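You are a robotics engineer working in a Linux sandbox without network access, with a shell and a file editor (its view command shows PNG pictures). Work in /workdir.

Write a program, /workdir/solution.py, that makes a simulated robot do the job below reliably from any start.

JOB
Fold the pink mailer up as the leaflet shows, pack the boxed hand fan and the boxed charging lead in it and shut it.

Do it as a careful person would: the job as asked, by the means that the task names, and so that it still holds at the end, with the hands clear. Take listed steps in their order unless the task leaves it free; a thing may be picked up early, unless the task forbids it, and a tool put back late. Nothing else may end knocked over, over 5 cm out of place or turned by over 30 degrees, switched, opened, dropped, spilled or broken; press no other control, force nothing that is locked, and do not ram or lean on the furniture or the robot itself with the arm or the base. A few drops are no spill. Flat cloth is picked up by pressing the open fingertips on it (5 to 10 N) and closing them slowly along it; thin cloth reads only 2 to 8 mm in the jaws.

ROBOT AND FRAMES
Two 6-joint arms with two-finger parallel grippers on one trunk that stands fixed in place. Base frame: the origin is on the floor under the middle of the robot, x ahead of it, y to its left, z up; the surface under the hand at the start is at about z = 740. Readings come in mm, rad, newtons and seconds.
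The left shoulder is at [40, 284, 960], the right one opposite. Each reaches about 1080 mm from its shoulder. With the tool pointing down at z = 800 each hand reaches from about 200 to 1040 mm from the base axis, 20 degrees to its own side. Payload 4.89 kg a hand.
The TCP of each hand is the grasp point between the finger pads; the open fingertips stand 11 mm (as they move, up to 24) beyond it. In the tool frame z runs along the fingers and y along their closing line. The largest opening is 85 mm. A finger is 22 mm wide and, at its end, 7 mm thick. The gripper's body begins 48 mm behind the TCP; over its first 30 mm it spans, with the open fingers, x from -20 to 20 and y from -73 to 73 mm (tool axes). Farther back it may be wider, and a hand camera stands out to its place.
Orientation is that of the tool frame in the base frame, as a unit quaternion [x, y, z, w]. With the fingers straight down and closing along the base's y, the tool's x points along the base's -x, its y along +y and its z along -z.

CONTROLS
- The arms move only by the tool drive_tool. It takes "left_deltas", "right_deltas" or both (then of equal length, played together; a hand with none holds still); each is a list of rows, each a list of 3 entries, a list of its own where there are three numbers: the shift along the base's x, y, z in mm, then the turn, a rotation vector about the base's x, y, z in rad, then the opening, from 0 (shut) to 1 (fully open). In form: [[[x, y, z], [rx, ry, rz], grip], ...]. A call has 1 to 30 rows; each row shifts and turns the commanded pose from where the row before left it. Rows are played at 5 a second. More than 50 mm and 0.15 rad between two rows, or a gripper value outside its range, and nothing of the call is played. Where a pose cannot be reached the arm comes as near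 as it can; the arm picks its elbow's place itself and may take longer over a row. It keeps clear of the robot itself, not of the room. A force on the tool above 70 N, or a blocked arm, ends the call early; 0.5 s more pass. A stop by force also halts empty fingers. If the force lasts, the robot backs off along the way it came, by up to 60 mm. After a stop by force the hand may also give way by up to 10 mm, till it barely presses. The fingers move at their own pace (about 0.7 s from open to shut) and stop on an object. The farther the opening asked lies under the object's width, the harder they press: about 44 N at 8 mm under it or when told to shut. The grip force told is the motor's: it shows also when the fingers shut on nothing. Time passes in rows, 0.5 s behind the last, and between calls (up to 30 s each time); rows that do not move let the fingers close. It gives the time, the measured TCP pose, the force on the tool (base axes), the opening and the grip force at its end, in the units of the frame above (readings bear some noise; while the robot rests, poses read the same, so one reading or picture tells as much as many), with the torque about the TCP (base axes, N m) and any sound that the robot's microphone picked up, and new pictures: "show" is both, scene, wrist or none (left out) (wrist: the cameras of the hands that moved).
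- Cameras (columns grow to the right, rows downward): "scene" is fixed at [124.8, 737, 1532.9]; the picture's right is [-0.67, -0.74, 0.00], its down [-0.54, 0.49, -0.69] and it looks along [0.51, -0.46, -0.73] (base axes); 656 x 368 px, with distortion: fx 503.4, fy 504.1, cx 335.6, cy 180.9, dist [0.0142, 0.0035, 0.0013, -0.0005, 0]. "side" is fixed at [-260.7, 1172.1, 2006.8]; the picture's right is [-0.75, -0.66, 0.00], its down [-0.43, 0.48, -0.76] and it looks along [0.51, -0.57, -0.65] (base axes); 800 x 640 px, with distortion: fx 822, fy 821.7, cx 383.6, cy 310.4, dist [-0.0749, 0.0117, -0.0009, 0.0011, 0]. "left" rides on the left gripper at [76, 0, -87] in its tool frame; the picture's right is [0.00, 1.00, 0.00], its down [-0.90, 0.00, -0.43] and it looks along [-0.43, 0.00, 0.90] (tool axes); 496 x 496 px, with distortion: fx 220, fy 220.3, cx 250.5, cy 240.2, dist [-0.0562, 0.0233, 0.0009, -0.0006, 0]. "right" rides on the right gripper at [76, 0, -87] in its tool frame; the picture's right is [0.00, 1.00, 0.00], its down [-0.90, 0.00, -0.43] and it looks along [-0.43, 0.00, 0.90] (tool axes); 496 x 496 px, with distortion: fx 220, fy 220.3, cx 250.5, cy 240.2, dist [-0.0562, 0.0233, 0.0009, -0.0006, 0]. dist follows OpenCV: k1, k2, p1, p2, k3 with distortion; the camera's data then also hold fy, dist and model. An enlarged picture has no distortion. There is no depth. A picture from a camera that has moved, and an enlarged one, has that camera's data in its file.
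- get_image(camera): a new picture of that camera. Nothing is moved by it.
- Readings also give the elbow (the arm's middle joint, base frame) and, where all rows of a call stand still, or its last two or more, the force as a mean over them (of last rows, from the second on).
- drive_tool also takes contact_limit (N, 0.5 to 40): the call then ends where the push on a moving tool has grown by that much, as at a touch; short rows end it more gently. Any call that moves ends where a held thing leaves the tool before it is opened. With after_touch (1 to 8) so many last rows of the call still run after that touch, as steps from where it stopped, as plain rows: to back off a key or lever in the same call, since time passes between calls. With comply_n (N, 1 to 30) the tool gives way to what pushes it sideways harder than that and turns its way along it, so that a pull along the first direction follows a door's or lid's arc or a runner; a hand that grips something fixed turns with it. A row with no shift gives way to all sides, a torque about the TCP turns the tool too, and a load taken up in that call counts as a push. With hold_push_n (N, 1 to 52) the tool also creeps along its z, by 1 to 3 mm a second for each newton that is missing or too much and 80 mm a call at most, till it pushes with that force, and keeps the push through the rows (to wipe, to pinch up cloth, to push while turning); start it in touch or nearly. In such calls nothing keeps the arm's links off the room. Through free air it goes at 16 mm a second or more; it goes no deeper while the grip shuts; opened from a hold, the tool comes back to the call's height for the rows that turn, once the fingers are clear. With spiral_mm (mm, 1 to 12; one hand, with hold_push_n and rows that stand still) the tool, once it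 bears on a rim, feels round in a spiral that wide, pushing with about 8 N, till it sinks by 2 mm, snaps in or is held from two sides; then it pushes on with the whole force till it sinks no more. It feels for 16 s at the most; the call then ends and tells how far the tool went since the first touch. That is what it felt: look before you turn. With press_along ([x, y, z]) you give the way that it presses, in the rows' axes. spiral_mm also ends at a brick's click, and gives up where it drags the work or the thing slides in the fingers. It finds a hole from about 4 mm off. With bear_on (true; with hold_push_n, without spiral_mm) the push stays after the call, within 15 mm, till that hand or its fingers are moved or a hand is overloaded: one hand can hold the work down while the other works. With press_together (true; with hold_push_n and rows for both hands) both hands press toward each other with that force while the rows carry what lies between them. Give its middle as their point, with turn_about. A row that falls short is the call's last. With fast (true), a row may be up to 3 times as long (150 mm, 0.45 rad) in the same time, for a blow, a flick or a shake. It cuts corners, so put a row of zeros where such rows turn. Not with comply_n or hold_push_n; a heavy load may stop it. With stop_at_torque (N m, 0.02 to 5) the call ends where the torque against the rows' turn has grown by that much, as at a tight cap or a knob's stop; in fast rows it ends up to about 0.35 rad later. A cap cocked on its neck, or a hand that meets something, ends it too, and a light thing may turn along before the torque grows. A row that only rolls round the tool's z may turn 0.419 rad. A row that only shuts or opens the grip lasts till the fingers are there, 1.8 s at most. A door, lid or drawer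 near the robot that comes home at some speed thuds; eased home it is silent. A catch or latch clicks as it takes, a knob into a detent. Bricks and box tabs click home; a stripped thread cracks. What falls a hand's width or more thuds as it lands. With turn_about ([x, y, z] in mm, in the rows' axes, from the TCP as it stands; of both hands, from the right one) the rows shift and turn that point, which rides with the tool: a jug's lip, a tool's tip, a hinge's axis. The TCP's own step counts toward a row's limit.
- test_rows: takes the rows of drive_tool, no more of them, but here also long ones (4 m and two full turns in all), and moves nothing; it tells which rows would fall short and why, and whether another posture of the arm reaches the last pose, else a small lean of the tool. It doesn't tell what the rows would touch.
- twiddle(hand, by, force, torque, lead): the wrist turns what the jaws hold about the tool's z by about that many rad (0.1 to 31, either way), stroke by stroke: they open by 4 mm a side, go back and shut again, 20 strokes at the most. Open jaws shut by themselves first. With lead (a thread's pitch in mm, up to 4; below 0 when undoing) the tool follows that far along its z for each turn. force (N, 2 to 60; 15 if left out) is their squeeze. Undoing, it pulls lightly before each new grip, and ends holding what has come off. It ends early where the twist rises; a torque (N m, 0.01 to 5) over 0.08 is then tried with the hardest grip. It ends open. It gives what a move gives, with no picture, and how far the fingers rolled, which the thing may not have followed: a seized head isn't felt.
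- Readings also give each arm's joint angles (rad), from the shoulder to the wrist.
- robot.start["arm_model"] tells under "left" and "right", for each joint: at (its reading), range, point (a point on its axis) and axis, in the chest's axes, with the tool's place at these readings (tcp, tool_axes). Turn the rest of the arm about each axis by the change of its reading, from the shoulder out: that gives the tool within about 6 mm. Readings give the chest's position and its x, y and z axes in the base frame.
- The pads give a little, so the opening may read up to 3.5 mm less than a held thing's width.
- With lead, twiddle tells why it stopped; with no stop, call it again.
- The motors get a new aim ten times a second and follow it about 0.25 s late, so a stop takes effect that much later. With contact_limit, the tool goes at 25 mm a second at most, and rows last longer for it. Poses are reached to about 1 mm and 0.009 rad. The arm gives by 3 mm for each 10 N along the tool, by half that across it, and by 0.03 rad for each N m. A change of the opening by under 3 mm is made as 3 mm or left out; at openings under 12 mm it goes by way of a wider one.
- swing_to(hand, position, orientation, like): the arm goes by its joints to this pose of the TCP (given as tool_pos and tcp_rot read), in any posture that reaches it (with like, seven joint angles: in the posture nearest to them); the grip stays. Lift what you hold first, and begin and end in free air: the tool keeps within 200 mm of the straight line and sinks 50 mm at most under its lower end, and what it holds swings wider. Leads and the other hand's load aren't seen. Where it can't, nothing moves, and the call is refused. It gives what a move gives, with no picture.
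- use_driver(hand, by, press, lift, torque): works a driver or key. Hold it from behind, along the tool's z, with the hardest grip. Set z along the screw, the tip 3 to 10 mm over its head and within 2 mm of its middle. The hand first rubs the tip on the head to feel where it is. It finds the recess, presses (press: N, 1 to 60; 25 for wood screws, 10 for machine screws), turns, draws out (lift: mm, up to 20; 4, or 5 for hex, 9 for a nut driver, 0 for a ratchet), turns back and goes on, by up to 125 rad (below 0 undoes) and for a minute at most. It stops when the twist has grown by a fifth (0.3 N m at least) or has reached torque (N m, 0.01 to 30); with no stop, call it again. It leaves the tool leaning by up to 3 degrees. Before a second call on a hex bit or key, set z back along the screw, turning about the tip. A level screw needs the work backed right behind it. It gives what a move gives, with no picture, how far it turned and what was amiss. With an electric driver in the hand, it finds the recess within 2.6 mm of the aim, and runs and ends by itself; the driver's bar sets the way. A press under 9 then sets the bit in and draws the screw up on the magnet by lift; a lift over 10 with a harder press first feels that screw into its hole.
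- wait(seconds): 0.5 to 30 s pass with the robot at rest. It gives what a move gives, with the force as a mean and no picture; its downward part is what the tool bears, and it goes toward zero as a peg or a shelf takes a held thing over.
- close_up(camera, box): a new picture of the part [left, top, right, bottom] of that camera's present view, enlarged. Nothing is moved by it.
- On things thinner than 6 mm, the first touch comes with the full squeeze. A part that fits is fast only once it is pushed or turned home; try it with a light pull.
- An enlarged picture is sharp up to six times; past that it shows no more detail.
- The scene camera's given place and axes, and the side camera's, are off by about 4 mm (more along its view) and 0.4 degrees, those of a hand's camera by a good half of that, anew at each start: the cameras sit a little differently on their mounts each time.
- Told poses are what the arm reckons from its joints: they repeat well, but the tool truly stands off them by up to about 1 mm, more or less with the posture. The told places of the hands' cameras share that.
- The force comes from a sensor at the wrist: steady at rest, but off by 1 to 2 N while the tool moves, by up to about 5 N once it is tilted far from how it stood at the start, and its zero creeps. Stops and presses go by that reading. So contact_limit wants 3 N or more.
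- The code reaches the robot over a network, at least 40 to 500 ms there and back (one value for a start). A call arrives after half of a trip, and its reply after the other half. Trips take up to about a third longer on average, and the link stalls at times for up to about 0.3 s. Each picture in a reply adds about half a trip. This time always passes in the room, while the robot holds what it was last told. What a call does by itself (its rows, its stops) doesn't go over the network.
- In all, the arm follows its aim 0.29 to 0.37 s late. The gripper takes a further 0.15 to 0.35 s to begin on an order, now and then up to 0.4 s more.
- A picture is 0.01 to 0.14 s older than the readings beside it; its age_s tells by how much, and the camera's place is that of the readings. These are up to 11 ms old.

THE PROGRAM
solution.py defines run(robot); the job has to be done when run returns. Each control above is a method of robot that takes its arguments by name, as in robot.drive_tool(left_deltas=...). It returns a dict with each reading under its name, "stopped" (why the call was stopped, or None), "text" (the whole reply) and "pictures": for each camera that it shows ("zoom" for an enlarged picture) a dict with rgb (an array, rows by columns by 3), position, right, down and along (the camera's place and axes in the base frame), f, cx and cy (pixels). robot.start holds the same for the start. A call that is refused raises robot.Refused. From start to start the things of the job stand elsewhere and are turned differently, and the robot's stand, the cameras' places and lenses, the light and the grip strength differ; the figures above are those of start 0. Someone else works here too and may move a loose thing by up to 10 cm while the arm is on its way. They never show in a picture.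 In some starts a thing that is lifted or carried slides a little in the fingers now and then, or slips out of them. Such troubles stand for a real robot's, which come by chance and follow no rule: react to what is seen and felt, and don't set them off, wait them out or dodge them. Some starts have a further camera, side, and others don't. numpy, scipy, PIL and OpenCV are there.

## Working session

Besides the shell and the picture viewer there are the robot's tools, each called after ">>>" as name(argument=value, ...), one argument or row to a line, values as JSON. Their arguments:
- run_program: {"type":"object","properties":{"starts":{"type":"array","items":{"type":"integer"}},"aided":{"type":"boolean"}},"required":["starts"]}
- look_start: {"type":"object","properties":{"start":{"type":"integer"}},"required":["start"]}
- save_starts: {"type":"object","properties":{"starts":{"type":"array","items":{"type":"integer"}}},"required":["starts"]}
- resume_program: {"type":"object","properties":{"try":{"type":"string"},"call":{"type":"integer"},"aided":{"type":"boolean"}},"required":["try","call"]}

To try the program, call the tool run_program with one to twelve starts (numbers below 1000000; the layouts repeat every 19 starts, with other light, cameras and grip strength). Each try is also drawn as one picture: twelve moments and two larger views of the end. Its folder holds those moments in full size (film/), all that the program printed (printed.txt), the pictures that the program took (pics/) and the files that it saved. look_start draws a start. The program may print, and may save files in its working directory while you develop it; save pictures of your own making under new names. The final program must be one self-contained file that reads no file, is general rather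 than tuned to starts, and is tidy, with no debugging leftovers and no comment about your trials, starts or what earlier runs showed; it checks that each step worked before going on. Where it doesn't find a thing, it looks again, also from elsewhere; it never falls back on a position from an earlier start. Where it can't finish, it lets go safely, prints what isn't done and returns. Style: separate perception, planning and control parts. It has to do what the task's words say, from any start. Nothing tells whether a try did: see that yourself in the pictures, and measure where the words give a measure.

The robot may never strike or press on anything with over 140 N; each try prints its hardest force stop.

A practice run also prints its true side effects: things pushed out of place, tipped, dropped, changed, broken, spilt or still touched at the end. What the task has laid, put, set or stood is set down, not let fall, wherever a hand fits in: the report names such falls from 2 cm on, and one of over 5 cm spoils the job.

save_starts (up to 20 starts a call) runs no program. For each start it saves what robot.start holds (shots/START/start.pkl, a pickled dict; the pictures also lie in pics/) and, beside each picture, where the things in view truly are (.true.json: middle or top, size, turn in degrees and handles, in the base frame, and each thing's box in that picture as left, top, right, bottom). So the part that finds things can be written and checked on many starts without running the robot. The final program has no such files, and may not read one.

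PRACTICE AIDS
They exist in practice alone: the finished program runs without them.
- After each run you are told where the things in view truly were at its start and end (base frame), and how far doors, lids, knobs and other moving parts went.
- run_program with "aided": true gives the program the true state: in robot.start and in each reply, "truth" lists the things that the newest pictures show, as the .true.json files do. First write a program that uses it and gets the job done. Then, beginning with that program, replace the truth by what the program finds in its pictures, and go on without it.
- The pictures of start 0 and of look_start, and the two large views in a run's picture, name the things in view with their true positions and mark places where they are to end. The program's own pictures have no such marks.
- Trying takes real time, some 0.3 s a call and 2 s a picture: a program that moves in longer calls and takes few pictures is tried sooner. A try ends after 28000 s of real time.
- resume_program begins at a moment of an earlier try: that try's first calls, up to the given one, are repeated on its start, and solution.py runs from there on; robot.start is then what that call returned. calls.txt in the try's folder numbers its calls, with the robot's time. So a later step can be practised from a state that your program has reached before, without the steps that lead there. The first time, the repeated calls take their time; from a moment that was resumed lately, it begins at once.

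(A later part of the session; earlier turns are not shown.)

>>> run_program(
  starts=[304,303,313,309,310,311,312,315,316,317,318,319],
  aided=true,
)

```text
start 304: the program ran to its end; ended at 676 s after 364 calls; force stops 1, the hardest at 70 N; side effects: none; picture: runs/059_start304/film.png
truly, at the start (base frame, mm): pink mailer middle [576.0, 110.0, 741.0], turned -114.0 degrees; boxed hand fan middle [637.0, -236.0, 758.0], turned 93.0 degrees; pink mailer inside top [579.0, 109.0, 743.0], turned -114.0 degrees; boxed charging lead middle [762.0, -195.0, 749.0], turned 73.0 degrees; pink mailer left inner wall middle [669.0, 318.0, 741.0], turned to 0.0 degrees (shut 90.0, open 0.0); pink mailer left wall top middle [652.0, 281.0, 741.0], turned to 0.0 degrees (shut 90.0, open 0.0); pink mailer left outer wall middle [636.0, 244.0, 741.0], turned to -0.0 degrees (shut 90.0, open 0.0); pink mailer left front ear middle [538.0, 276.0, 741.0], turned to -0.0 degrees (shut 90.0, open 0.0); pink mailer left back ear middle [725.0, 191.0, 741.0], turned to 0.0 degrees (shut 90.0, open 0.0); mailer leaflet middle [804.0, 544.0, 873.0], turned -82.0 degrees; electric cross screwdriver middle [563.0, -521.0, 899.0], turned 0.0 degrees; pink mailer right lid wing middle [713.0, -89.0, 741.0], turned to 0.0 degrees (shut 90.0, open 0.0); pink mailer front wall middle [481.0, 153.0, 741.0], turned to 0.0 degrees (shut 90.0, open 0.0); pink mailer right back ear middle [614.0, -55.0, 741.0], turned to 0.0 degrees (shut 90.0, open 0.0); pink mailer left lid wing middle [816.0, 140.0, 741.0], turned to 0.0 degrees (shut 90.0, open 0.0); pink mailer right inner wall middle [483.0, -97.0, 741.0], turned to 0.0 degrees (shut 90.0, open 0.0)
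truly, at the end (base frame, mm): pink mailer middle [646.0, 93.0, 741.0], turned -90.0 degrees; boxed hand fan middle [627.0, 94.0, 761.0], turned 90.0 degrees; boxed charging lead middle [680.0, 93.0, 752.0], turned 90.0 degrees; pink mailer right wall top middle [645.0, -12.0, 817.0], turned to 87.5 degrees (shut 90.0, open 0.0); pink mailer left wall top middle [646.0, 198.0, 817.0], turned to 88.6 degrees (shut 90.0, open 0.0); pink mailer right lid wing middle [646.0, -5.0, 786.0], turned to 89.2 degrees (shut 90.0, open 0.0); pink mailer right outer wall middle [645.0, -16.0, 779.0], turned to 89.6 degrees (shut 90.0, open 0.0); pink mailer left lid wing middle [646.0, 190.0, 786.0], turned to 89.2 degrees (shut 90.0, open 0.0); pink mailer left outer wall middle [646.0, 201.0, 779.0], turned to 89.6 degrees (shut 90.0, open 0.0); pink mailer left back ear middle [682.0, 198.0, 777.0], turned to 89.6 degrees (shut 90.0, open 0.0); pink mailer right inner wall middle [645.0, -9.0, 780.0], turned to 92.0 degrees (shut 90.0, open 0.0); pink mailer left inner wall middle [646.0, 194.0, 780.0], turned to 90.9 degrees (shut 90.0, open 0.0); pink mailer right front ear middle [609.0, -12.0, 778.0], turned to 89.6 degrees (shut 90.0, open 0.0); pink mailer left front ear middle [609.0, 198.0, 778.0], turned to 89.6 degrees (shut 90.0, open 0.0); pink mailer lid middle [646.0, 93.0, 815.0], turned to 90.4 degrees (shut 90.0, open 0.0); pink mailer back wall middle [712.0, 93.0, 779.0], turned to 91.0 degrees (shut 90.0, open 0.0)
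truly, parts that move: pink mailer left inner wall turns from 90 (shut) to 0 (open) degrees: 0 at the start, 0 to 109.7 on the way, 90.9 at the end; pink mailer left wall top turns from 90 (shut) to 0 (open) degrees: 0 at the start, -0.8 to 99.6 on the way, 88.6 at the end; pink mailer left outer wall turns from 90 (shut) to 0 (open) degrees: -0 at the start, -0.6 to 90.3 on the way, 89.6 at the end; pink mailer left front ear turns from 90 (shut) to 0 (open) degrees: -0 at the start, -35.8 to 153.1 on the way, 89.6 at the end; pink mailer left back ear turns from 90 (shut) to 0 (open) degrees: 0 at the start, -33.2 to 153 on the way, 89.6 at the end; pink mailer right lid wing turns from 90 (shut) to 0 (open) degrees: 0 at the start, 0 to 96.6 on the way, 89.2 at the end; pink mailer front wall turns from 90 (shut) to 0 (open) degrees: 0 at the start, 0 to 149.1 on the way, 89.3 at the end; pink mailer right back ear turns from 90 (shut) to 0 (open) degrees: 0 at the start, -33.2 to 151.2 on the way, 89.6 at the end
The mailer is folded, packed and shut.

start 303: the program ran to its end; ended at 675 s after 353 calls; force stops 0; side effects: none; picture: runs/059_start303/film.png
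truly, at the start (base frame, mm): pink mailer middle [630.0, 38.0, 741.0], turned -103.0 degrees; boxed hand fan middle [583.0, -269.0, 758.0], turned 167.0 degrees; pink mailer inside top [634.0, 37.0, 743.0], turned -103.0 degrees; boxed charging lead middle [867.0, -297.0, 749.0], turned 126.0 degrees; pink mailer left wall top middle [673.0, 220.0, 741.0], turned to 0.0 degrees (shut 90.0, open 0.0); pink mailer left outer wall middle [664.0, 180.0, 741.0], turned to -0.0 degrees (shut 90.0, open 0.0); pink mailer left inner wall middle [682.0, 259.0, 741.0], turned to 0.0 degrees (shut 90.0, open 0.0); pink mailer left front ear middle [561.0, 193.0, 741.0], turned to -0.0 degrees (shut 90.0, open 0.0); pink mailer left back ear middle [761.0, 146.0, 741.0], turned to 0.0 degrees (shut 90.0, open 0.0); pink mailer front wall middle [529.0, 62.0, 741.0], turned to 0.0 degrees (shut 90.0, open 0.0); pink mailer back wall middle [732.0, 14.0, 741.0], turned to -0.0 degrees (shut 90.0, open 0.0); pink mailer right inner wall middle [579.0, -183.0, 741.0], turned to 0.0 degrees (shut 90.0, open 0.0); pink mailer right wall top middle [588.0, -144.0, 741.0], turned to 0.0 degrees (shut 90.0, open 0.0); pink mailer left lid wing middle [861.0, 113.0, 741.0], turned to 0.0 degrees (shut 90.0, open 0.0); electric cross screwdriver middle [613.0, -621.0, 899.0], turned 0.0 degrees; pink mailer right outer wall middle [597.0, -104.0, 741.0], turned to -0.0 degrees (shut 90.0, open 0.0)
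truly, at the end (base frame, mm): pink mailer middle [645.0, 91.0, 741.0], turned -89.0 degrees; boxed hand fan middle [620.0, 89.0, 761.0], turned -90.0 degrees; pink mailer inside top [649.0, 91.0, 743.0], turned -89.0 degrees; boxed charging lead middle [676.0, 92.0, 752.0], turned 91.0 degrees; pink mailer left wall top middle [643.0, 196.0, 817.0], turned to 88.7 degrees (shut 90.0, open 0.0); pink mailer right wall top middle [646.0, -14.0, 817.0], turned to 89.4 degrees (shut 90.0, open 0.0); pink mailer left lid wing middle [644.0, 189.0, 787.0], turned to 89.2 degrees (shut 90.0, open 0.0); pink mailer right lid wing middle [646.0, -6.0, 787.0], turned to 89.2 degrees (shut 90.0, open 0.0); pink mailer left outer wall middle [643.0, 200.0, 779.0], turned to 89.6 degrees (shut 90.0, open 0.0); pink mailer right outer wall middle [646.0, -17.0, 779.0], turned to 89.6 degrees (shut 90.0, open 0.0); pink mailer left back ear middle [679.0, 197.0, 777.0], turned to 89.6 degrees (shut 90.0, open 0.0); pink mailer right back ear middle [682.0, -13.0, 777.0], turned to 89.6 degrees (shut 90.0, open 0.0); pink mailer left inner wall middle [643.0, 193.0, 780.0], turned to 90.7 degrees (shut 90.0, open 0.0); pink mailer right inner wall middle [646.0, -10.0, 780.0], turned to 90.0 degrees (shut 90.0, open 0.0); pink mailer right front ear middle [610.0, -14.0, 778.0], turned to 89.6 degrees (shut 90.0, open 0.0); pink mailer left front ear middle [606.0, 196.0, 778.0], turned to 89.6 degrees (shut 90.0, open 0.0)
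truly, parts that move: pink mailer left wall top turns from 90 (shut) to 0 (open) degrees: 0 at the start, -0.8 to 99.7 on the way, 88.7 at the end; pink mailer left outer wall turns from 90 (shut) to 0 (open) degrees: -0 at the start, -0.4 to 90.3 on the way, 89.6 at the end; pink mailer left inner wall turns from 90 (shut) to 0 (open) degrees: 0 at the start, 0 to 107.4 on the way, 90.7 at the end; pink mailer left front ear turns from 90 (shut) to 0 (open) degrees: -0 at the start, -37.2 to 152.8 on the way, 89.6 at the end; pink mailer left back ear turns from 90 (shut) to 0 (open) degrees: 0 at the start, -30 to 152 on the way, 89.6 at the end; pink mailer front wall turns from 90 (shut) to 0 (open) degrees: 0 at the start, 0 to 149.4 on the way, 89.3 at the end; pink mailer back wall turns from 90 (shut) to 0 (open) degrees: -0 at the start, -0 to 148.7 on the way, 91 at the end; pink mailer right inner wall turns from 90 (shut) to 0 (open) degrees: 0 at the start, 0 to 108.2 on the way, 90 at the end
The mailer is folded, packed and shut.

start 313: the program ran to its end; ended at 760 s after 361 calls; force stops 0; side effects: none; picture: runs/059_start313/film.png
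truly, at the start (base frame, mm): pink mailer middle [631.0, 104.0, 741.0], turned -91.0 degrees; boxed hand fan middle [778.0, -234.0, 758.0], turned -87.0 degrees; pink mailer inside top [635.0, 104.0, 743.0], turned -91.0 degrees; boxed charging lead middle [874.0, -177.0, 749.0], turned -83.0 degrees; pink mailer left outer wall middle [632.0, 250.0, 741.0], turned to -0.0 degrees (shut 90.0, open 0.0); pink mailer left back ear middle [735.0, 238.0, 741.0], turned to 0.0 degrees (shut 90.0, open 0.0); pink mailer left wall top middle [633.0, 291.0, 741.0], turned to 0.0 degrees (shut 90.0, open 0.0); pink mailer right inner wall middle [629.0, -123.0, 741.0], turned to 0.0 degrees (shut 90.0, open 0.0); pink mailer left inner wall middle [633.0, 331.0, 741.0], turned to 0.0 degrees (shut 90.0, open 0.0); pink mailer back wall middle [735.0, 103.0, 741.0], turned to -0.0 degrees (shut 90.0, open 0.0); pink mailer right wall top middle [630.0, -83.0, 741.0], turned to 0.0 degrees (shut 90.0, open 0.0); pink mailer left front ear middle [530.0, 240.0, 741.0], turned to -0.0 degrees (shut 90.0, open 0.0); pink mailer left lid wing middle [839.0, 228.0, 741.0], turned to 0.0 degrees (shut 90.0, open 0.0); pink mailer right outer wall middle [630.0, -42.0, 741.0], turned to -0.0 degrees (shut 90.0, open 0.0); pink mailer front wall middle [527.0, 105.0, 741.0], turned to 0.0 degrees (shut 90.0, open 0.0); electric cross screwdriver middle [663.0, -571.0, 899.0], turned 0.0 degrees
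truly, at the end (base frame, mm): pink mailer middle [645.0, 94.0, 741.0], turned -90.0 degrees; boxed hand fan middle [617.0, 96.0, 761.0], turned -91.0 degrees; pink mailer inside top [649.0, 94.0, 743.0], turned -90.0 degrees; boxed charging lead middle [675.0, 94.0, 752.0], turned -91.0 degrees; pink mailer right wall top middle [644.0, -11.0, 817.0], turned to 88.7 degrees (shut 90.0, open 0.0); pink mailer left wall top middle [646.0, 200.0, 817.0], turned to 88.6 degrees (shut 90.0, open 0.0); pink mailer right lid wing middle [645.0, -3.0, 787.0], turned to 89.2 degrees (shut 90.0, open 0.0); pink mailer left lid wing middle [646.0, 192.0, 787.0], turned to 89.2 degrees (shut 90.0, open 0.0); pink mailer right outer wall middle [644.0, -14.0, 779.0], turned to 89.6 degrees (shut 90.0, open 0.0); pink mailer left outer wall middle [646.0, 203.0, 779.0], turned to 89.6 degrees (shut 90.0, open 0.0); pink mailer right back ear middle [680.0, -11.0, 777.0], turned to 89.6 degrees (shut 90.0, open 0.0); pink mailer left back ear middle [682.0, 199.0, 777.0], turned to 89.6 degrees (shut 90.0, open 0.0); pink mailer right inner wall middle [644.0, -7.0, 780.0], turned to 90.8 degrees (shut 90.0, open 0.0); pink mailer left inner wall middle [646.0, 196.0, 780.0], turned to 90.9 degrees (shut 90.0, open 0.0); pink mailer left front ear middle [609.0, 200.0, 778.0], turned to 89.6 degrees (shut 90.0, open 0.0); pink mailer right front ear middle [608.0, -10.0, 778.0], turned to 89.6 degrees (shut 90.0, open 0.0)
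truly, parts that move: pink mailer left outer wall turns from 90 (shut) to 0 (open) degrees: -0 at the start, -0.8 to 90.3 on the way, 89.6 at the end; pink mailer left back ear turns from 90 (shut) to 0 (open) degrees: 0 at the start, -30.1 to 151.8 on the way, 89.6 at the end; pink mailer left wall top turns from 90 (shut) to 0 (open) degrees: 0 at the start, -0.8 to 99.6 on the way, 88.6 at the end; pink mailer right inner wall turns from 90 (shut) to 0 (open) degrees: 0 at the start, 0 to 108.8 on the way, 90.8 at the end; pink mailer left inner wall turns from 90 (shut) to 0 (open) degrees: 0 at the start, 0 to 109.2 on the way, 90.9 at the end; pink mailer back wall turns from 90 (shut) to 0 (open) degrees: -0 at the start, -0 to 148.7 on the way, 91 at the end; pink mailer right wall top turns from 90 (shut) to 0 (open) degrees: 0 at the start, -0.8 to 99.1 on the way, 88.7 at the end; pink mailer left front ear turns from 90 (shut) to 0 (open) degrees: -0 at the start, -38.7 to 154.4 on the way, 89.6 at the end
The mailer is folded, packed and shut.

start 309: the program ran to its end; ended at 819 s after 377 calls; force stops 0; side effects: none; picture: runs/059_start309/film.png
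truly, at the start (base frame, mm): pink mailer middle [672.0, 166.0, 741.0], turned -92.0 degrees; boxed hand fan middle [630.0, -183.0, 758.0], turned 29.0 degrees; pink mailer inside top [676.0, 166.0, 743.0], turned -92.0 degrees; boxed charging lead middle [839.0, -143.0, 749.0], turned -35.0 degrees; pink mailer front wall middle [568.0, 170.0, 741.0], turned to 0.0 degrees (shut 90.0, open 0.0); pink mailer right inner wall middle [664.0, -61.0, 741.0], turned to 0.0 degrees (shut 90.0, open 0.0); pink mailer left front ear middle [574.0, 305.0, 741.0], turned to -0.0 degrees (shut 90.0, open 0.0); pink mailer left outer wall middle [677.0, 312.0, 741.0], turned to -0.0 degrees (shut 90.0, open 0.0); pink mailer right wall top middle [665.0, -21.0, 741.0], turned to 0.0 degrees (shut 90.0, open 0.0); pink mailer left wall top middle [678.0, 353.0, 741.0], turned to 0.0 degrees (shut 90.0, open 0.0); electric cross screwdriver middle [663.0, -521.0, 899.0], turned 0.0 degrees; pink mailer right outer wall middle [667.0, 20.0, 741.0], turned to -0.0 degrees (shut 90.0, open 0.0); pink mailer left inner wall middle [680.0, 393.0, 741.0], turned to 0.0 degrees (shut 90.0, open 0.0); pink mailer back wall middle [776.0, 162.0, 741.0], turned to -0.0 degrees (shut 90.0, open 0.0); pink mailer right front ear middle [564.0, 35.0, 741.0], turned to -0.0 degrees (shut 90.0, open 0.0); pink mailer left back ear middle [779.0, 298.0, 741.0], turned to 0.0 degrees (shut 90.0, open 0.0)
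truly, at the end (base frame, mm): pink mailer middle [661.0, 118.0, 741.0], turned -90.0 degrees; boxed hand fan middle [639.0, 119.0, 761.0], turned 90.0 degrees; pink mailer inside top [665.0, 118.0, 743.0], turned -90.0 degrees; pink mailer right wall top middle [661.0, 13.0, 817.0], turned to 90.1 degrees (shut 90.0, open 0.0); pink mailer left wall top middle [661.0, 223.0, 817.0], turned to 89.7 degrees (shut 90.0, open 0.0); pink mailer right outer wall middle [661.0, 9.0, 779.0], turned to 89.6 degrees (shut 90.0, open 0.0); pink mailer right lid wing middle [662.0, 20.0, 786.0], turned to 89.2 degrees (shut 90.0, open 0.0); pink mailer right back ear middle [697.0, 13.0, 777.0], turned to 89.6 degrees (shut 90.0, open 0.0); pink mailer left outer wall middle [661.0, 226.0, 779.0], turned to 89.6 degrees (shut 90.0, open 0.0); pink mailer left lid wing middle [661.0, 215.0, 786.0], turned to 89.2 degrees (shut 90.0, open 0.0); pink mailer right inner wall middle [661.0, 16.0, 780.0], turned to 89.4 degrees (shut 90.0, open 0.0); pink mailer left back ear middle [696.0, 223.0, 777.0], turned to 89.6 degrees (shut 90.0, open 0.0); pink mailer left inner wall middle [661.0, 219.0, 780.0], turned to 89.8 degrees (shut 90.0, open 0.0); pink mailer right front ear middle [625.0, 13.0, 778.0], turned to 89.6 degrees (shut 90.0, open 0.0); pink mailer left front ear middle [624.0, 223.0, 778.0], turned to 89.6 degrees (shut 90.0, open 0.0); pink mailer lid middle [661.0, 118.0, 815.0], turned to 90.7 degrees (shut 90.0, open 0.0)
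truly, parts that move: pink mailer front wall turns from 90 (shut) to 0 (open) degrees: 0 at the start, 0 to 147.8 on the way, 89.3 at the end; pink mailer right inner wall turns from 90 (shut) to 0 (open) degrees: 0 at the start, 0 to 109 on the way, 89.4 at the end; pink mailer left front ear turns from 90 (shut) to 0 (open) degrees: -0 at the start, -30.3 to 153.3 on the way, 89.6 at the end; pink mailer left outer wall turns from 90 (shut) to 0 (open) degrees: -0 at the start, -0.7 to 90.3 on the way, 89.6 at the end; pink mailer right wall top turns from 90 (shut) to 0 (open) degrees: 0 at the start, -0.8 to 99 on the way, 90.1 at the end; pink mailer left wall top turns from 90 (shut) to 0 (open) degrees: 0 at the start, -0.8 to 99.7 on the way, 89.7 at the end; pink mailer right outer wall turns from 90 (shut) to 0 (open) degrees: -0 at the start, -0.3 to 90.3 on the way, 89.6 at the end; pink mailer left inner wall turns from 90 (shut) to 0 (open) degrees: 0 at the start, 0 to 107.4 on the way, 89.8 at the end
The mailer is folded, packed and shut.

start 310: the program ran to its end; ended at 678 s after 377 calls; force stops 0; side effects: none; picture: runs/059_start310/film.png
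truly, at the start (base frame, mm): pink mailer middle [668.0, 113.0, 741.0], turned -103.0 degrees; boxed hand fan middle [913.0, -215.0, 758.0], turned 176.0 degrees; pink mailer inside top [672.0, 112.0, 743.0], turned -103.0 degrees; boxed charging lead middle [750.0, -193.0, 749.0], turned -147.0 degrees; pink mailer left front ear middle [600.0, 268.0, 741.0], turned to -0.0 degrees (shut 90.0, open 0.0); pink mailer front wall middle [567.0, 137.0, 741.0], turned to 0.0 degrees (shut 90.0, open 0.0); pink mailer left outer wall middle [702.0, 255.0, 741.0], turned to -0.0 degrees (shut 90.0, open 0.0); pink mailer left wall top middle [711.0, 295.0, 741.0], turned to 0.0 degrees (shut 90.0, open 0.0); pink mailer left inner wall middle [721.0, 334.0, 741.0], turned to 0.0 degrees (shut 90.0, open 0.0); electric cross screwdriver middle [613.0, -571.0, 899.0], turned 0.0 degrees; pink mailer left back ear middle [799.0, 220.0, 741.0], turned to 0.0 degrees (shut 90.0, open 0.0); cross screwdriver middle [698.0, -571.0, 841.0], turned 0.0 degrees; way bar (green end pushed in: it drives in; red: o middle [613.0, -575.0, 848.0], slid to 5.0 (shut -5.0, open 5.0); pink mailer right front ear middle [537.0, 5.0, 741.0], turned to -0.0 degrees (shut 90.0, open 0.0); pink mailer back wall middle [769.0, 89.0, 741.0], turned to -0.0 degrees (shut 90.0, open 0.0); pink mailer right inner wall middle [615.0, -108.0, 741.0], turned to 0.0 degrees (shut 90.0, open 0.0)
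truly, at the end (base frame, mm): pink mailer middle [644.0, 93.0, 741.0], turned -90.0 degrees; boxed hand fan middle [621.0, 94.0, 761.0], turned -91.0 degrees; boxed charging lead middle [677.0, 93.0, 752.0], turned -91.0 degrees; pink mailer left wall top middle [645.0, 198.0, 817.0], turned to 88.7 degrees (shut 90.0, open 0.0); pink mailer right wall top middle [643.0, -12.0, 817.0], turned to 89.2 degrees (shut 90.0, open 0.0); pink mailer left lid wing middle [645.0, 190.0, 787.0], turned to 89.2 degrees (shut 90.0, open 0.0); pink mailer left outer wall middle [645.0, 202.0, 779.0], turned to 89.6 degrees (shut 90.0, open 0.0); pink mailer right lid wing middle [643.0, -4.0, 787.0], turned to 89.2 degrees (shut 90.0, open 0.0); pink mailer right outer wall middle [643.0, -16.0, 779.0], turned to 89.6 degrees (shut 90.0, open 0.0); pink mailer left back ear middle [681.0, 198.0, 777.0], turned to 89.6 degrees (shut 90.0, open 0.0); pink mailer left inner wall middle [645.0, 194.0, 780.0], turned to 90.7 degrees (shut 90.0, open 0.0); pink mailer right inner wall middle [643.0, -8.0, 780.0], turned to 90.3 degrees (shut 90.0, open 0.0); pink mailer left front ear middle [608.0, 198.0, 778.0], turned to 89.6 degrees (shut 90.0, open 0.0); pink mailer lid middle [644.0, 93.0, 816.0], turned to 89.7 degrees (shut 90.0, open 0.0); pink mailer back wall middle [710.0, 92.0, 779.0], turned to 91.0 degrees (shut 90.0, open 0.0); pink mailer tuck flap middle [580.0, 94.0, 781.0], turned to 90.0 degrees (shut 90.0, open 0.0)
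truly, parts that move: pink mailer left front ear turns from 90 (shut) to 0 (open) degrees: -0 at the start, -39.3 to 161.8 on the way, 89.6 at the end; pink mailer front wall turns from 90 (shut) to 0 (open) degrees: 0 at the start, 0 to 149.9 on the way, 89.3 at the end; pink mailer left outer wall turns from 90 (shut) to 0 (open) degrees: -0 at the start, -0.8 to 90.3 on the way, 89.6 at the end; pink mailer left wall top turns from 90 (shut) to 0 (open) degrees: 0 at the start, -0.8 to 99.3 on the way, 88.7 at the end; pink mailer left inner wall turns from 90 (shut) to 0 (open) degrees: 0 at the start, 0 to 108.9 on the way, 90.7 at the end; pink mailer left back ear turns from 90 (shut) to 0 (open) degrees: 0 at the start, -39 to 152.3 on the way, 89.6 at the end; way bar (green end pushed in: it drives in; red: o slides from -5 (shut) to 5 (open) mm: 5 at the start, 5 to 5 on the way, 5 at the end; pink mailer right front ear turns from 90 (shut) to 0 (open) degrees: -0 at the start, -39.3 to 152.8 on the way, 89.6 at the end
The mailer is folded, packed and shut.

start 311: the program ran to its end; ended at 798 s after 369 calls; force stops 0; side effects: none; picture: runs/059_start311/film.png
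truly, at the start (base frame, mm): pink mailer middle [697.0, 121.0, 741.0], turned -81.0 degrees; boxed hand fan middle [688.0, -215.0, 758.0], turned -26.0 degrees; pink mailer inside top [701.0, 122.0, 743.0], turned -81.0 degrees; boxed charging lead middle [835.0, -182.0, 749.0], turned -83.0 degrees; electric cross screwdriver middle [613.0, -521.0, 899.0], turned 0.0 degrees; cross screwdriver middle [698.0, -521.0, 841.0], turned 0.0 degrees; way bar (green end pushed in: it drives in; red: o middle [613.0, -525.0, 848.0], slid to 5.0 (shut -5.0, open 5.0); pink mailer left front ear middle [574.0, 238.0, 741.0], turned to -0.0 degrees (shut 90.0, open 0.0); pink mailer front wall middle [595.0, 104.0, 741.0], turned to 0.0 degrees (shut 90.0, open 0.0); electric cross screwdriver shaft middle [613.0, -520.0, 795.0], turned to -0.0 degrees (shut 0.0, open 360.0); pink mailer left outer wall middle [673.0, 265.0, 741.0], turned to -0.0 degrees (shut 90.0, open 0.0); pink mailer left wall top middle [667.0, 305.0, 741.0], turned to 0.0 degrees (shut 90.0, open 0.0); pink mailer left inner wall middle [660.0, 345.0, 741.0], turned to 0.0 degrees (shut 90.0, open 0.0); pink mailer right front ear middle [617.0, -29.0, 741.0], turned to -0.0 degrees (shut 90.0, open 0.0); pink mailer right inner wall middle [734.0, -103.0, 741.0], turned to 0.0 degrees (shut 90.0, open 0.0); pink mailer right wall top middle [727.0, -63.0, 741.0], turned to 0.0 degrees (shut 90.0, open 0.0)
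truly, at the end (base frame, mm): pink mailer middle [645.0, 89.0, 741.0], turned -89.0 degrees; boxed hand fan middle [620.0, 90.0, 761.0], turned -90.0 degrees; pink mailer inside top [649.0, 89.0, 743.0], turned -89.0 degrees; boxed charging lead middle [675.0, 91.0, 752.0], turned -90.0 degrees; pink mailer left wall top middle [644.0, 195.0, 817.0], turned to 89.2 degrees (shut 90.0, open 0.0); pink mailer right wall top middle [646.0, -16.0, 817.0], turned to 90.1 degrees (shut 90.0, open 0.0); pink mailer left lid wing middle [645.0, 187.0, 787.0], turned to 89.2 degrees (shut 90.0, open 0.0); pink mailer right lid wing middle [646.0, -8.0, 787.0], turned to 89.2 degrees (shut 90.0, open 0.0); pink mailer left outer wall middle [644.0, 198.0, 779.0], turned to 89.6 degrees (shut 90.0, open 0.0); pink mailer right outer wall middle [646.0, -19.0, 779.0], turned to 89.6 degrees (shut 90.0, open 0.0); pink mailer left back ear middle [680.0, 195.0, 777.0], turned to 89.6 degrees (shut 90.0, open 0.0); pink mailer right back ear middle [682.0, -15.0, 777.0], turned to 89.6 degrees (shut 90.0, open 0.0); pink mailer left inner wall middle [644.0, 191.0, 780.0], turned to 90.2 degrees (shut 90.0, open 0.0); pink mailer right inner wall middle [646.0, -12.0, 780.0], turned to 89.3 degrees (shut 90.0, open 0.0); pink mailer left front ear middle [608.0, 194.0, 778.0], turned to 89.6 degrees (shut 90.0, open 0.0); pink mailer right front ear middle [610.0, -16.0, 778.0], turned to 89.6 degrees (shut 90.0, open 0.0)
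truly, parts that move: way bar (green end pushed in: it drives in; red: o slides from -5 (shut) to 5 (open) mm: 5 at the start, 5 to 5 on the way, 5 at the end; pink mailer left front ear turns from 90 (shut) to 0 (open) degrees: -0 at the start, -35.5 to 155.2 on the way, 89.6 at the end; pink mailer front wall turns from 90 (shut) to 0 (open) degrees: 0 at the start, 0 to 149 on the way, 89.3 at the end; electric cross screwdriver shaft turns from 0 (shut) to 360 (open) degrees: -0 at the start, -0 to -0 on the way, -0 at the end; pink mailer left outer wall turns from 90 (shut) to 0 (open) degrees: -0 at the start, -1.2 to 90.3 on the way, 89.6 at the end; pink mailer left wall top turns from 90 (shut) to 0 (open) degrees: 0 at the start, -0.8 to 99.5 on the way, 89.2 at the end; pink mailer left inner wall turns from 90 (shut) to 0 (open) degrees: 0 at the start, 0 to 106.8 on the way, 90.2 at the end; pink mailer right front ear turns from 90 (shut) to 0 (open) degrees: -0 at the start, -35.5 to 154.5 on the way, 89.6 at the end
The mailer is folded, packed and shut.

start 312: the program ran to its end; ended at 705 s after 356 calls; force stops 0; side effects: none; picture: runs/059_start312/film.png
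truly, at the start (base frame, mm): pink mailer middle [661.0, 166.0, 741.0], turned -92.0 degrees; boxed hand fan middle [614.0, -175.0, 758.0], turned -153.0 degrees; pink mailer inside top [665.0, 166.0, 743.0], turned -92.0 degrees; boxed charging lead middle [856.0, -171.0, 749.0], turned -97.0 degrees; pink mailer right inner wall middle [654.0, -61.0, 741.0], turned to 0.0 degrees (shut 90.0, open 0.0); pink mailer left wall top middle [667.0, 353.0, 741.0], turned to 0.0 degrees (shut 90.0, open 0.0); pink mailer left inner wall middle [668.0, 393.0, 741.0], turned to 0.0 degrees (shut 90.0, open 0.0); pink mailer left outer wall middle [665.0, 312.0, 741.0], turned to -0.0 degrees (shut 90.0, open 0.0); pink mailer right wall top middle [656.0, -20.0, 741.0], turned to 0.0 degrees (shut 90.0, open 0.0); electric cross screwdriver middle [663.0, -521.0, 899.0], turned 0.0 degrees; pink mailer left front ear middle [562.0, 304.0, 741.0], turned to -0.0 degrees (shut 90.0, open 0.0); pink mailer right outer wall middle [657.0, 20.0, 741.0], turned to -0.0 degrees (shut 90.0, open 0.0); pink mailer left back ear middle [768.0, 298.0, 741.0], turned to 0.0 degrees (shut 90.0, open 0.0); cross screwdriver middle [748.0, -521.0, 841.0], turned 0.0 degrees; electric cross screwdriver shaft middle [663.0, -520.0, 795.0], turned to -0.0 degrees (shut 0.0, open 360.0); pink mailer right front ear middle [554.0, 34.0, 741.0], turned to -0.0 degrees (shut 90.0, open 0.0)
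truly, at the end (base frame, mm): pink mailer middle [675.0, 104.0, 741.0], turned -89.0 degrees; boxed hand fan middle [650.0, 106.0, 761.0], turned -90.0 degrees; pink mailer inside top [679.0, 104.0, 743.0], turned -89.0 degrees; boxed charging lead middle [707.0, 106.0, 752.0], turned -90.0 degrees; pink mailer right wall top middle [676.0, -1.0, 817.0], turned to 89.2 degrees (shut 90.0, open 0.0); pink mailer left wall top middle [674.0, 210.0, 817.0], turned to 88.4 degrees (shut 90.0, open 0.0); pink mailer right lid wing middle [677.0, 7.0, 787.0], turned to 89.2 degrees (shut 90.0, open 0.0); pink mailer right outer wall middle [676.0, -4.0, 779.0], turned to 89.6 degrees (shut 90.0, open 0.0); pink mailer left lid wing middle [674.0, 202.0, 787.0], turned to 89.2 degrees (shut 90.0, open 0.0); pink mailer left outer wall middle [674.0, 213.0, 779.0], turned to 89.6 degrees (shut 90.0, open 0.0); pink mailer left back ear middle [710.0, 210.0, 777.0], turned to 89.6 degrees (shut 90.0, open 0.0); pink mailer right back ear middle [712.0, 0.0, 777.0], turned to 89.6 degrees (shut 90.0, open 0.0); pink mailer right inner wall middle [676.0, 3.0, 780.0], turned to 90.3 degrees (shut 90.0, open 0.0); pink mailer left inner wall middle [674.0, 206.0, 780.0], turned to 91.1 degrees (shut 90.0, open 0.0); pink mailer right front ear middle [640.0, -1.0, 778.0], turned to 89.6 degrees (shut 90.0, open 0.0); pink mailer left front ear middle [637.0, 209.0, 778.0], turned to 89.6 degrees (shut 90.0, open 0.0)
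truly, parts that move: pink mailer right inner wall turns from 90 (shut) to 0 (open) degrees: 0 at the start, 0 to 109 on the way, 90.3 at the end; pink mailer left wall top turns from 90 (shut) to 0 (open) degrees: 0 at the start, -0.8 to 98.8 on the way, 88.4 at the end; pink mailer left inner wall turns from 90 (shut) to 0 (open) degrees: 0 at the start, 0 to 104 on the way, 91.1 at the end; pink mailer left outer wall turns from 90 (shut) to 0 (open) degrees: -0 at the start, -0.9 to 90.3 on the way, 89.6 at the end; pink mailer right wall top turns from 90 (shut) to 0 (open) degrees: 0 at the start, -1.4 to 99.5 on the way, 89.2 at the end; pink mailer left front ear turns from 90 (shut) to 0 (open) degrees: -0 at the start, -37.2 to 155.5 on the way, 89.6 at the end; pink mailer right outer wall turns from 90 (shut) to 0 (open) degrees: -0 at the start, -0 to 90.3 on the way, 89.6 at the end; pink mailer left back ear turns from 90 (shut) to 0 (open) degrees: 0 at the start, -35.6 to 150.6 on the way, 89.6 at the end
The mailer is folded, packed and shut.

start 315: the program ran to its end; ended at 711 s after 362 calls; force stops 0; side effects: none; picture: runs/059_start315/film.png
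truly, at the start (base frame, mm): pink mailer middle [691.0, 200.0, 741.0], turned -64.0 degrees; boxed hand fan middle [625.0, -52.0, 758.0], turned -40.0 degrees; pink mailer inside top [694.0, 202.0, 743.0], turned -64.0 degrees; boxed charging lead middle [784.0, -134.0, 749.0], turned -145.0 degrees; electric cross screwdriver middle [663.0, -421.0, 899.0], turned 0.0 degrees; pink mailer left front ear middle [540.0, 278.0, 741.0], turned to -0.0 degrees (shut 90.0, open 0.0); pink mailer left outer wall middle [628.0, 332.0, 741.0], turned to -0.0 degrees (shut 90.0, open 0.0); way bar (green end pushed in: it drives in; red: o middle [663.0, -426.0, 848.0], slid to 5.0 (shut -5.0, open 5.0); pink mailer left wall top middle [610.0, 369.0, 741.0], turned to 0.0 degrees (shut 90.0, open 0.0); pink mailer left inner wall middle [593.0, 405.0, 741.0], turned to 0.0 degrees (shut 90.0, open 0.0); cross screwdriver middle [748.0, -421.0, 841.0], turned 0.0 degrees; pink mailer front wall middle [597.0, 155.0, 741.0], turned to 0.0 degrees (shut 90.0, open 0.0); pink mailer left back ear middle [725.0, 366.0, 741.0], turned to 0.0 degrees (shut 90.0, open 0.0); electric cross screwdriver shaft middle [663.0, -420.0, 795.0], turned to -0.0 degrees (shut 0.0, open 360.0); pink mailer back wall middle [785.0, 245.0, 741.0], turned to -0.0 degrees (shut 90.0, open 0.0); pink mailer left lid wing middle [823.0, 403.0, 741.0], turned to 0.0 degrees (shut 90.0, open 0.0)
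truly, at the end (base frame, mm): pink mailer middle [676.0, 182.0, 741.0], turned -90.0 degrees; boxed hand fan middle [652.0, 182.0, 761.0], turned -90.0 degrees; pink mailer inside top [680.0, 182.0, 743.0], turned -90.0 degrees; boxed charging lead middle [707.0, 181.0, 752.0], turned -90.0 degrees; pink mailer right wall top middle [676.0, 76.0, 817.0], turned to 89.7 degrees (shut 90.0, open 0.0); pink mailer left wall top middle [675.0, 287.0, 816.0], turned to 90.6 degrees (shut 90.0, open 0.0); pink mailer right lid wing middle [676.0, 84.0, 787.0], turned to 89.2 degrees (shut 90.0, open 0.0); pink mailer right outer wall middle [676.0, 73.0, 779.0], turned to 89.6 degrees (shut 90.0, open 0.0); pink mailer left lid wing middle [675.0, 279.0, 787.0], turned to 89.2 degrees (shut 90.0, open 0.0); pink mailer right back ear middle [712.0, 77.0, 777.0], turned to 89.6 degrees (shut 90.0, open 0.0); pink mailer left outer wall middle [675.0, 290.0, 779.0], turned to 89.6 degrees (shut 90.0, open 0.0); pink mailer left back ear middle [711.0, 287.0, 777.0], turned to 89.6 degrees (shut 90.0, open 0.0); pink mailer right inner wall middle [676.0, 80.0, 780.0], turned to 89.8 degrees (shut 90.0, open 0.0); pink mailer left inner wall middle [675.0, 283.0, 779.0], turned to 88.9 degrees (shut 90.0, open 0.0); pink mailer right front ear middle [639.0, 76.0, 778.0], turned to 89.6 degrees (shut 90.0, open 0.0); pink mailer left front ear middle [639.0, 287.0, 778.0], turned to 89.6 degrees (shut 90.0, open 0.0)
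truly, parts that move: pink mailer left front ear turns from 90 (shut) to 0 (open) degrees: -0 at the start, -32.7 to 154.7 on the way, 89.6 at the end; pink mailer left outer wall turns from 90 (shut) to 0 (open) degrees: -0 at the start, -1.2 to 90.3 on the way, 89.6 at the end; way bar (green end pushed in: it drives in; red: o slides from -5 (shut) to 5 (open) mm: 5 at the start, 5 to 5 on the way, 5 at the end; pink mailer left wall top turns from 90 (shut) to 0 (open) degrees: 0 at the start, -0.8 to 99.7 on the way, 90.6 at the end; pink mailer left inner wall turns from 90 (shut) to 0 (open) degrees: 0 at the start, 0 to 107.6 on the way, 88.9 at the end; pink mailer front wall turns from 90 (shut) to 0 (open) degrees: 0 at the start, 0 to 148.4 on the way, 89.3 at the end; pink mailer left back ear turns from 90 (shut) to 0 (open) degrees: 0 at the start, -34.9 to 151.2 on the way, 89.6 at the end; electric cross screwdriver shaft turns from 0 (shut) to 360 (open) degrees: -0 at the start, -0 to -0 on the way, -0 at the end
The mailer is folded, packed and shut.

start 316: the program ran to its end; ended at 660 s after 359 calls; force stops 0; side effects: none; picture: runs/059_start316/film.png
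truly, at the start (base frame, mm): pink mailer middle [603.0, 268.0, 741.0], turned -104.0 degrees; boxed hand fan middle [526.0, -90.0, 758.0], turned 26.0 degrees; pink mailer inside top [607.0, 267.0, 743.0], turned -104.0 degrees; boxed charging lead middle [756.0, -99.0, 749.0], turned -48.0 degrees; electric cross screwdriver middle [563.0, -421.0, 899.0], turned 0.0 degrees; pink mailer left front ear middle [537.0, 425.0, 741.0], turned to -0.0 degrees (shut 90.0, open 0.0); way bar (green end pushed in: it drives in; red: o middle [563.0, -426.0, 848.0], slid to 5.0 (shut -5.0, open 5.0); pink mailer left outer wall middle [639.0, 410.0, 741.0], turned to -0.0 degrees (shut 90.0, open 0.0); cross screwdriver middle [648.0, -421.0, 841.0], turned 0.0 degrees; pink mailer front wall middle [502.0, 294.0, 741.0], turned to 0.0 degrees (shut 90.0, open 0.0); pink mailer left wall top middle [649.0, 449.0, 741.0], turned to 0.0 degrees (shut 90.0, open 0.0); pink mailer right inner wall middle [547.0, 48.0, 741.0], turned to 0.0 degrees (shut 90.0, open 0.0); pink mailer left inner wall middle [659.0, 488.0, 741.0], turned to 0.0 degrees (shut 90.0, open 0.0); electric cross screwdriver shaft middle [563.0, -420.0, 795.0], turned to -0.0 degrees (shut 0.0, open 360.0); pink mailer right wall top middle [557.0, 87.0, 741.0], turned to 0.0 degrees (shut 90.0, open 0.0); pink mailer left back ear middle [736.0, 374.0, 741.0], turned to 0.0 degrees (shut 90.0, open 0.0)
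truly, at the end (base frame, mm): pink mailer middle [660.0, 188.0, 741.0], turned -90.0 degrees; boxed hand fan middle [638.0, 188.0, 761.0], turned 89.0 degrees; pink mailer inside top [664.0, 188.0, 743.0], turned -90.0 degrees; pink mailer right wall top middle [661.0, 83.0, 816.0], turned to 90.7 degrees (shut 90.0, open 0.0); pink mailer left wall top middle [660.0, 293.0, 816.0], turned to 90.4 degrees (shut 90.0, open 0.0); pink mailer right lid wing middle [661.0, 90.0, 787.0], turned to 89.2 degrees (shut 90.0, open 0.0); pink mailer right outer wall middle [661.0, 79.0, 779.0], turned to 89.6 degrees (shut 90.0, open 0.0); pink mailer left lid wing middle [661.0, 285.0, 787.0], turned to 89.2 degrees (shut 90.0, open 0.0); pink mailer right back ear middle [696.0, 83.0, 777.0], turned to 89.6 degrees (shut 90.0, open 0.0); pink mailer left outer wall middle [660.0, 296.0, 779.0], turned to 89.6 degrees (shut 90.0, open 0.0); pink mailer left back ear middle [696.0, 293.0, 777.0], turned to 89.6 degrees (shut 90.0, open 0.0); pink mailer right inner wall middle [661.0, 86.0, 779.0], turned to 88.8 degrees (shut 90.0, open 0.0); pink mailer left inner wall middle [660.0, 289.0, 779.0], turned to 89.0 degrees (shut 90.0, open 0.0); pink mailer right front ear middle [624.0, 83.0, 778.0], turned to 89.6 degrees (shut 90.0, open 0.0); pink mailer left front ear middle [623.0, 293.0, 778.0], turned to 89.6 degrees (shut 90.0, open 0.0); pink mailer lid middle [661.0, 188.0, 815.0], turned to 90.2 degrees (shut 90.0, open 0.0)
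truly, parts that move: pink mailer left front ear turns from 90 (shut) to 0 (open) degrees: -0 at the start, -32.5 to 155.2 on the way, 89.6 at the end; way bar (green end pushed in: it drives in; red: o slides from -5 (shut) to 5 (open) mm: 5 at the start, 5 to 5 on the way, 5 at the end; pink mailer left outer wall turns from 90 (shut) to 0 (open) degrees: -0 at the start, -0.2 to 90.3 on the way, 89.6 at the end; pink mailer front wall turns from 90 (shut) to 0 (open) degrees: 0 at the start, 0 to 148.3 on the way, 89.3 at the end; pink mailer left wall top turns from 90 (shut) to 0 (open) degrees: 0 at the start, -0.8 to 99.6 on the way, 90.4 at the end; pink mailer right inner wall turns from 90 (shut) to 0 (open) degrees: 0 at the start, 0 to 109.4 on the way, 88.8 at the end; pink mailer left inner wall turns from 90 (shut) to 0 (open) degrees: 0 at the start, 0 to 98.5 on the way, 89 at the end; electric cross screwdriver shaft turns from 0 (shut) to 360 (open) degrees: -0 at the start, -0 to -0 on the way, -0 at the end
The mailer is folded, packed and shut.

start 317: the program ran to its end; ended at 699 s after 357 calls; force stops 0; side effects: none; picture: runs/059_start317/film.png
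truly, at the start (base frame, mm): pink mailer middle [641.0, 87.0, 741.0], turned -121.0 degrees; boxed hand fan middle [547.0, -326.0, 758.0], turned -161.0 degrees; pink mailer inside top [644.0, 85.0, 743.0], turned -121.0 degrees; boxed charging lead middle [715.0, -255.0, 749.0], turned 81.0 degrees; electric cross screwdriver middle [563.0, -621.0, 899.0], turned 0.0 degrees; cross screwdriver middle [648.0, -621.0, 841.0], turned 0.0 degrees; way bar (green end pushed in: it drives in; red: o middle [563.0, -626.0, 848.0], slid to 5.0 (shut -5.0, open 5.0); pink mailer left front ear middle [623.0, 256.0, 741.0], turned to -0.0 degrees (shut 90.0, open 0.0); pink mailer left outer wall middle [716.0, 212.0, 741.0], turned to -0.0 degrees (shut 90.0, open 0.0); pink mailer left wall top middle [737.0, 247.0, 741.0], turned to 0.0 degrees (shut 90.0, open 0.0); pink mailer left inner wall middle [758.0, 282.0, 741.0], turned to 0.0 degrees (shut 90.0, open 0.0); electric cross screwdriver shaft middle [563.0, -620.0, 795.0], turned to -0.0 degrees (shut 0.0, open 360.0); pink mailer front wall middle [552.0, 141.0, 741.0], turned to 0.0 degrees (shut 90.0, open 0.0); pink mailer left back ear middle [799.0, 150.0, 741.0], turned to 0.0 degrees (shut 90.0, open 0.0); pink mailer back wall middle [730.0, 33.0, 741.0], turned to -0.0 degrees (shut 90.0, open 0.0); mailer leaflet middle [792.0, 573.0, 873.0], turned -69.0 degrees
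truly, at the end (base frame, mm): pink mailer middle [644.0, 88.0, 741.0], turned -90.0 degrees; boxed hand fan middle [619.0, 89.0, 761.0], turned -90.0 degrees; pink mailer inside top [648.0, 88.0, 743.0], turned -90.0 degrees; boxed charging lead middle [675.0, 90.0, 752.0], turned 90.0 degrees; pink mailer right wall top middle [644.0, -17.0, 817.0], turned to 89.3 degrees (shut 90.0, open 0.0); pink mailer left wall top middle [644.0, 193.0, 817.0], turned to 89.5 degrees (shut 90.0, open 0.0); pink mailer right lid wing middle [644.0, -9.0, 787.0], turned to 89.2 degrees (shut 90.0, open 0.0); pink mailer left lid wing middle [644.0, 186.0, 787.0], turned to 89.2 degrees (shut 90.0, open 0.0); pink mailer right outer wall middle [644.0, -20.0, 779.0], turned to 89.6 degrees (shut 90.0, open 0.0); pink mailer left outer wall middle [644.0, 197.0, 779.0], turned to 89.6 degrees (shut 90.0, open 0.0); pink mailer right back ear middle [680.0, -17.0, 777.0], turned to 89.6 degrees (shut 90.0, open 0.0); pink mailer left back ear middle [680.0, 193.0, 777.0], turned to 89.6 degrees (shut 90.0, open 0.0); pink mailer right inner wall middle [644.0, -13.0, 780.0], turned to 90.2 degrees (shut 90.0, open 0.0); pink mailer left inner wall middle [644.0, 190.0, 780.0], turned to 89.9 degrees (shut 90.0, open 0.0); pink mailer right front ear middle [608.0, -17.0, 778.0], turned to 89.6 degrees (shut 90.0, open 0.0); pink mailer left front ear middle [607.0, 193.0, 778.0], turned to 89.6 degrees (shut 90.0, open 0.0)
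truly, parts that move: way bar (green end pushed in: it drives in; red: o slides from -5 (shut) to 5 (open) mm: 5 at the start, 5 to 5 on the way, 5 at the end; pink mailer left front ear turns from 90 (shut) to 0 (open) degrees: -0 at the start, -36.7 to 156.4 on the way, 89.6 at the end; pink mailer left outer wall turns from 90 (shut) to 0 (open) degrees: -0 at the start, -0.2 to 90.3 on the way, 89.6 at the end; pink mailer left wall top turns from 90 (shut) to 0 (open) degrees: 0 at the start, -0.8 to 99.6 on the way, 89.5 at the end; pink mailer left inner wall turns from 90 (shut) to 0 (open) degrees: 0 at the start, 0 to 108.4 on the way, 89.9 at the end; electric cross screwdriver shaft turns from 0 (shut) to 360 (open) degrees: -0 at the start, -0 to -0 on the way, -0 at the end; pink mailer front wall turns from 90 (shut) to 0 (open) degrees: 0 at the start, 0 to 149.3 on the way, 89.3 at the end; pink mailer left back ear turns from 90 (shut) to 0 (open) degrees: 0 at the start, -36.7 to 151.6 on the way, 89.6 at the end
The mailer is folded, packed and shut.

start 318: the program ran to its end; ended at 649 s after 357 calls; force stops 0; side effects: none; picture: runs/059_start318/film.png
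truly, at the start (base frame, mm): pink mailer middle [570.0, 144.0, 741.0], turned -73.0 degrees; boxed hand fan middle [519.0, -158.0, 758.0], turned 141.0 degrees; pink mailer inside top [574.0, 145.0, 743.0], turned -73.0 degrees; boxed charging lead middle [648.0, -187.0, 749.0], turned -92.0 degrees; electric cross screwdriver middle [563.0, -471.0, 899.0], turned 0.0 degrees; cross screwdriver middle [648.0, -471.0, 841.0], turned 0.0 degrees; way bar (green end pushed in: it drives in; red: o middle [563.0, -476.0, 848.0], slid to 5.0 (shut -5.0, open 5.0); pink mailer back wall middle [670.0, 174.0, 741.0], turned to -0.0 degrees (shut 90.0, open 0.0); pink mailer left back ear middle [630.0, 303.0, 741.0], turned to 0.0 degrees (shut 90.0, open 0.0); pink mailer left lid wing middle [733.0, 324.0, 741.0], turned to 0.0 degrees (shut 90.0, open 0.0); pink mailer lid middle [768.0, 203.0, 741.0], turned to -0.0 degrees (shut 90.0, open 0.0); pink mailer left outer wall middle [528.0, 284.0, 741.0], turned to -0.0 degrees (shut 90.0, open 0.0); pink mailer left wall top middle [517.0, 323.0, 741.0], turned to 0.0 degrees (shut 90.0, open 0.0); pink mailer tuck flap middle [863.0, 232.0, 741.0], turned to -0.0 degrees (shut 90.0, open 0.0); pink mailer right back ear middle [707.0, 44.0, 741.0], turned to 0.0 degrees (shut 90.0, open 0.0); pink mailer right lid wing middle [805.0, 84.0, 741.0], turned to 0.0 degrees (shut 90.0, open 0.0)
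truly, at the end (base frame, mm): pink mailer middle [649.0, 98.0, 741.0], turned -90.0 degrees; boxed hand fan middle [625.0, 98.0, 761.0], turned 90.0 degrees; pink mailer inside top [653.0, 98.0, 743.0], turned -90.0 degrees; boxed charging lead middle [680.0, 97.0, 752.0], turned -90.0 degrees; pink mailer right wall top middle [650.0, -7.0, 817.0], turned to 89.1 degrees (shut 90.0, open 0.0); pink mailer left wall top middle [649.0, 203.0, 816.0], turned to 90.6 degrees (shut 90.0, open 0.0); pink mailer right lid wing middle [650.0, 1.0, 787.0], turned to 89.2 degrees (shut 90.0, open 0.0); pink mailer right outer wall middle [650.0, -10.0, 779.0], turned to 89.6 degrees (shut 90.0, open 0.0); pink mailer left lid wing middle [649.0, 195.0, 787.0], turned to 89.2 degrees (shut 90.0, open 0.0); pink mailer left outer wall middle [649.0, 207.0, 779.0], turned to 89.6 degrees (shut 90.0, open 0.0); pink mailer right back ear middle [686.0, -7.0, 777.0], turned to 89.6 degrees (shut 90.0, open 0.0); pink mailer left back ear middle [684.0, 203.0, 777.0], turned to 89.6 degrees (shut 90.0, open 0.0); pink mailer right inner wall middle [650.0, -3.0, 780.0], turned to 90.3 degrees (shut 90.0, open 0.0); pink mailer left inner wall middle [649.0, 199.0, 779.0], turned to 88.9 degrees (shut 90.0, open 0.0); pink mailer right front ear middle [613.0, -7.0, 778.0], turned to 89.6 degrees (shut 90.0, open 0.0); pink mailer left front ear middle [612.0, 203.0, 778.0], turned to 89.6 degrees (shut 90.0, open 0.0)
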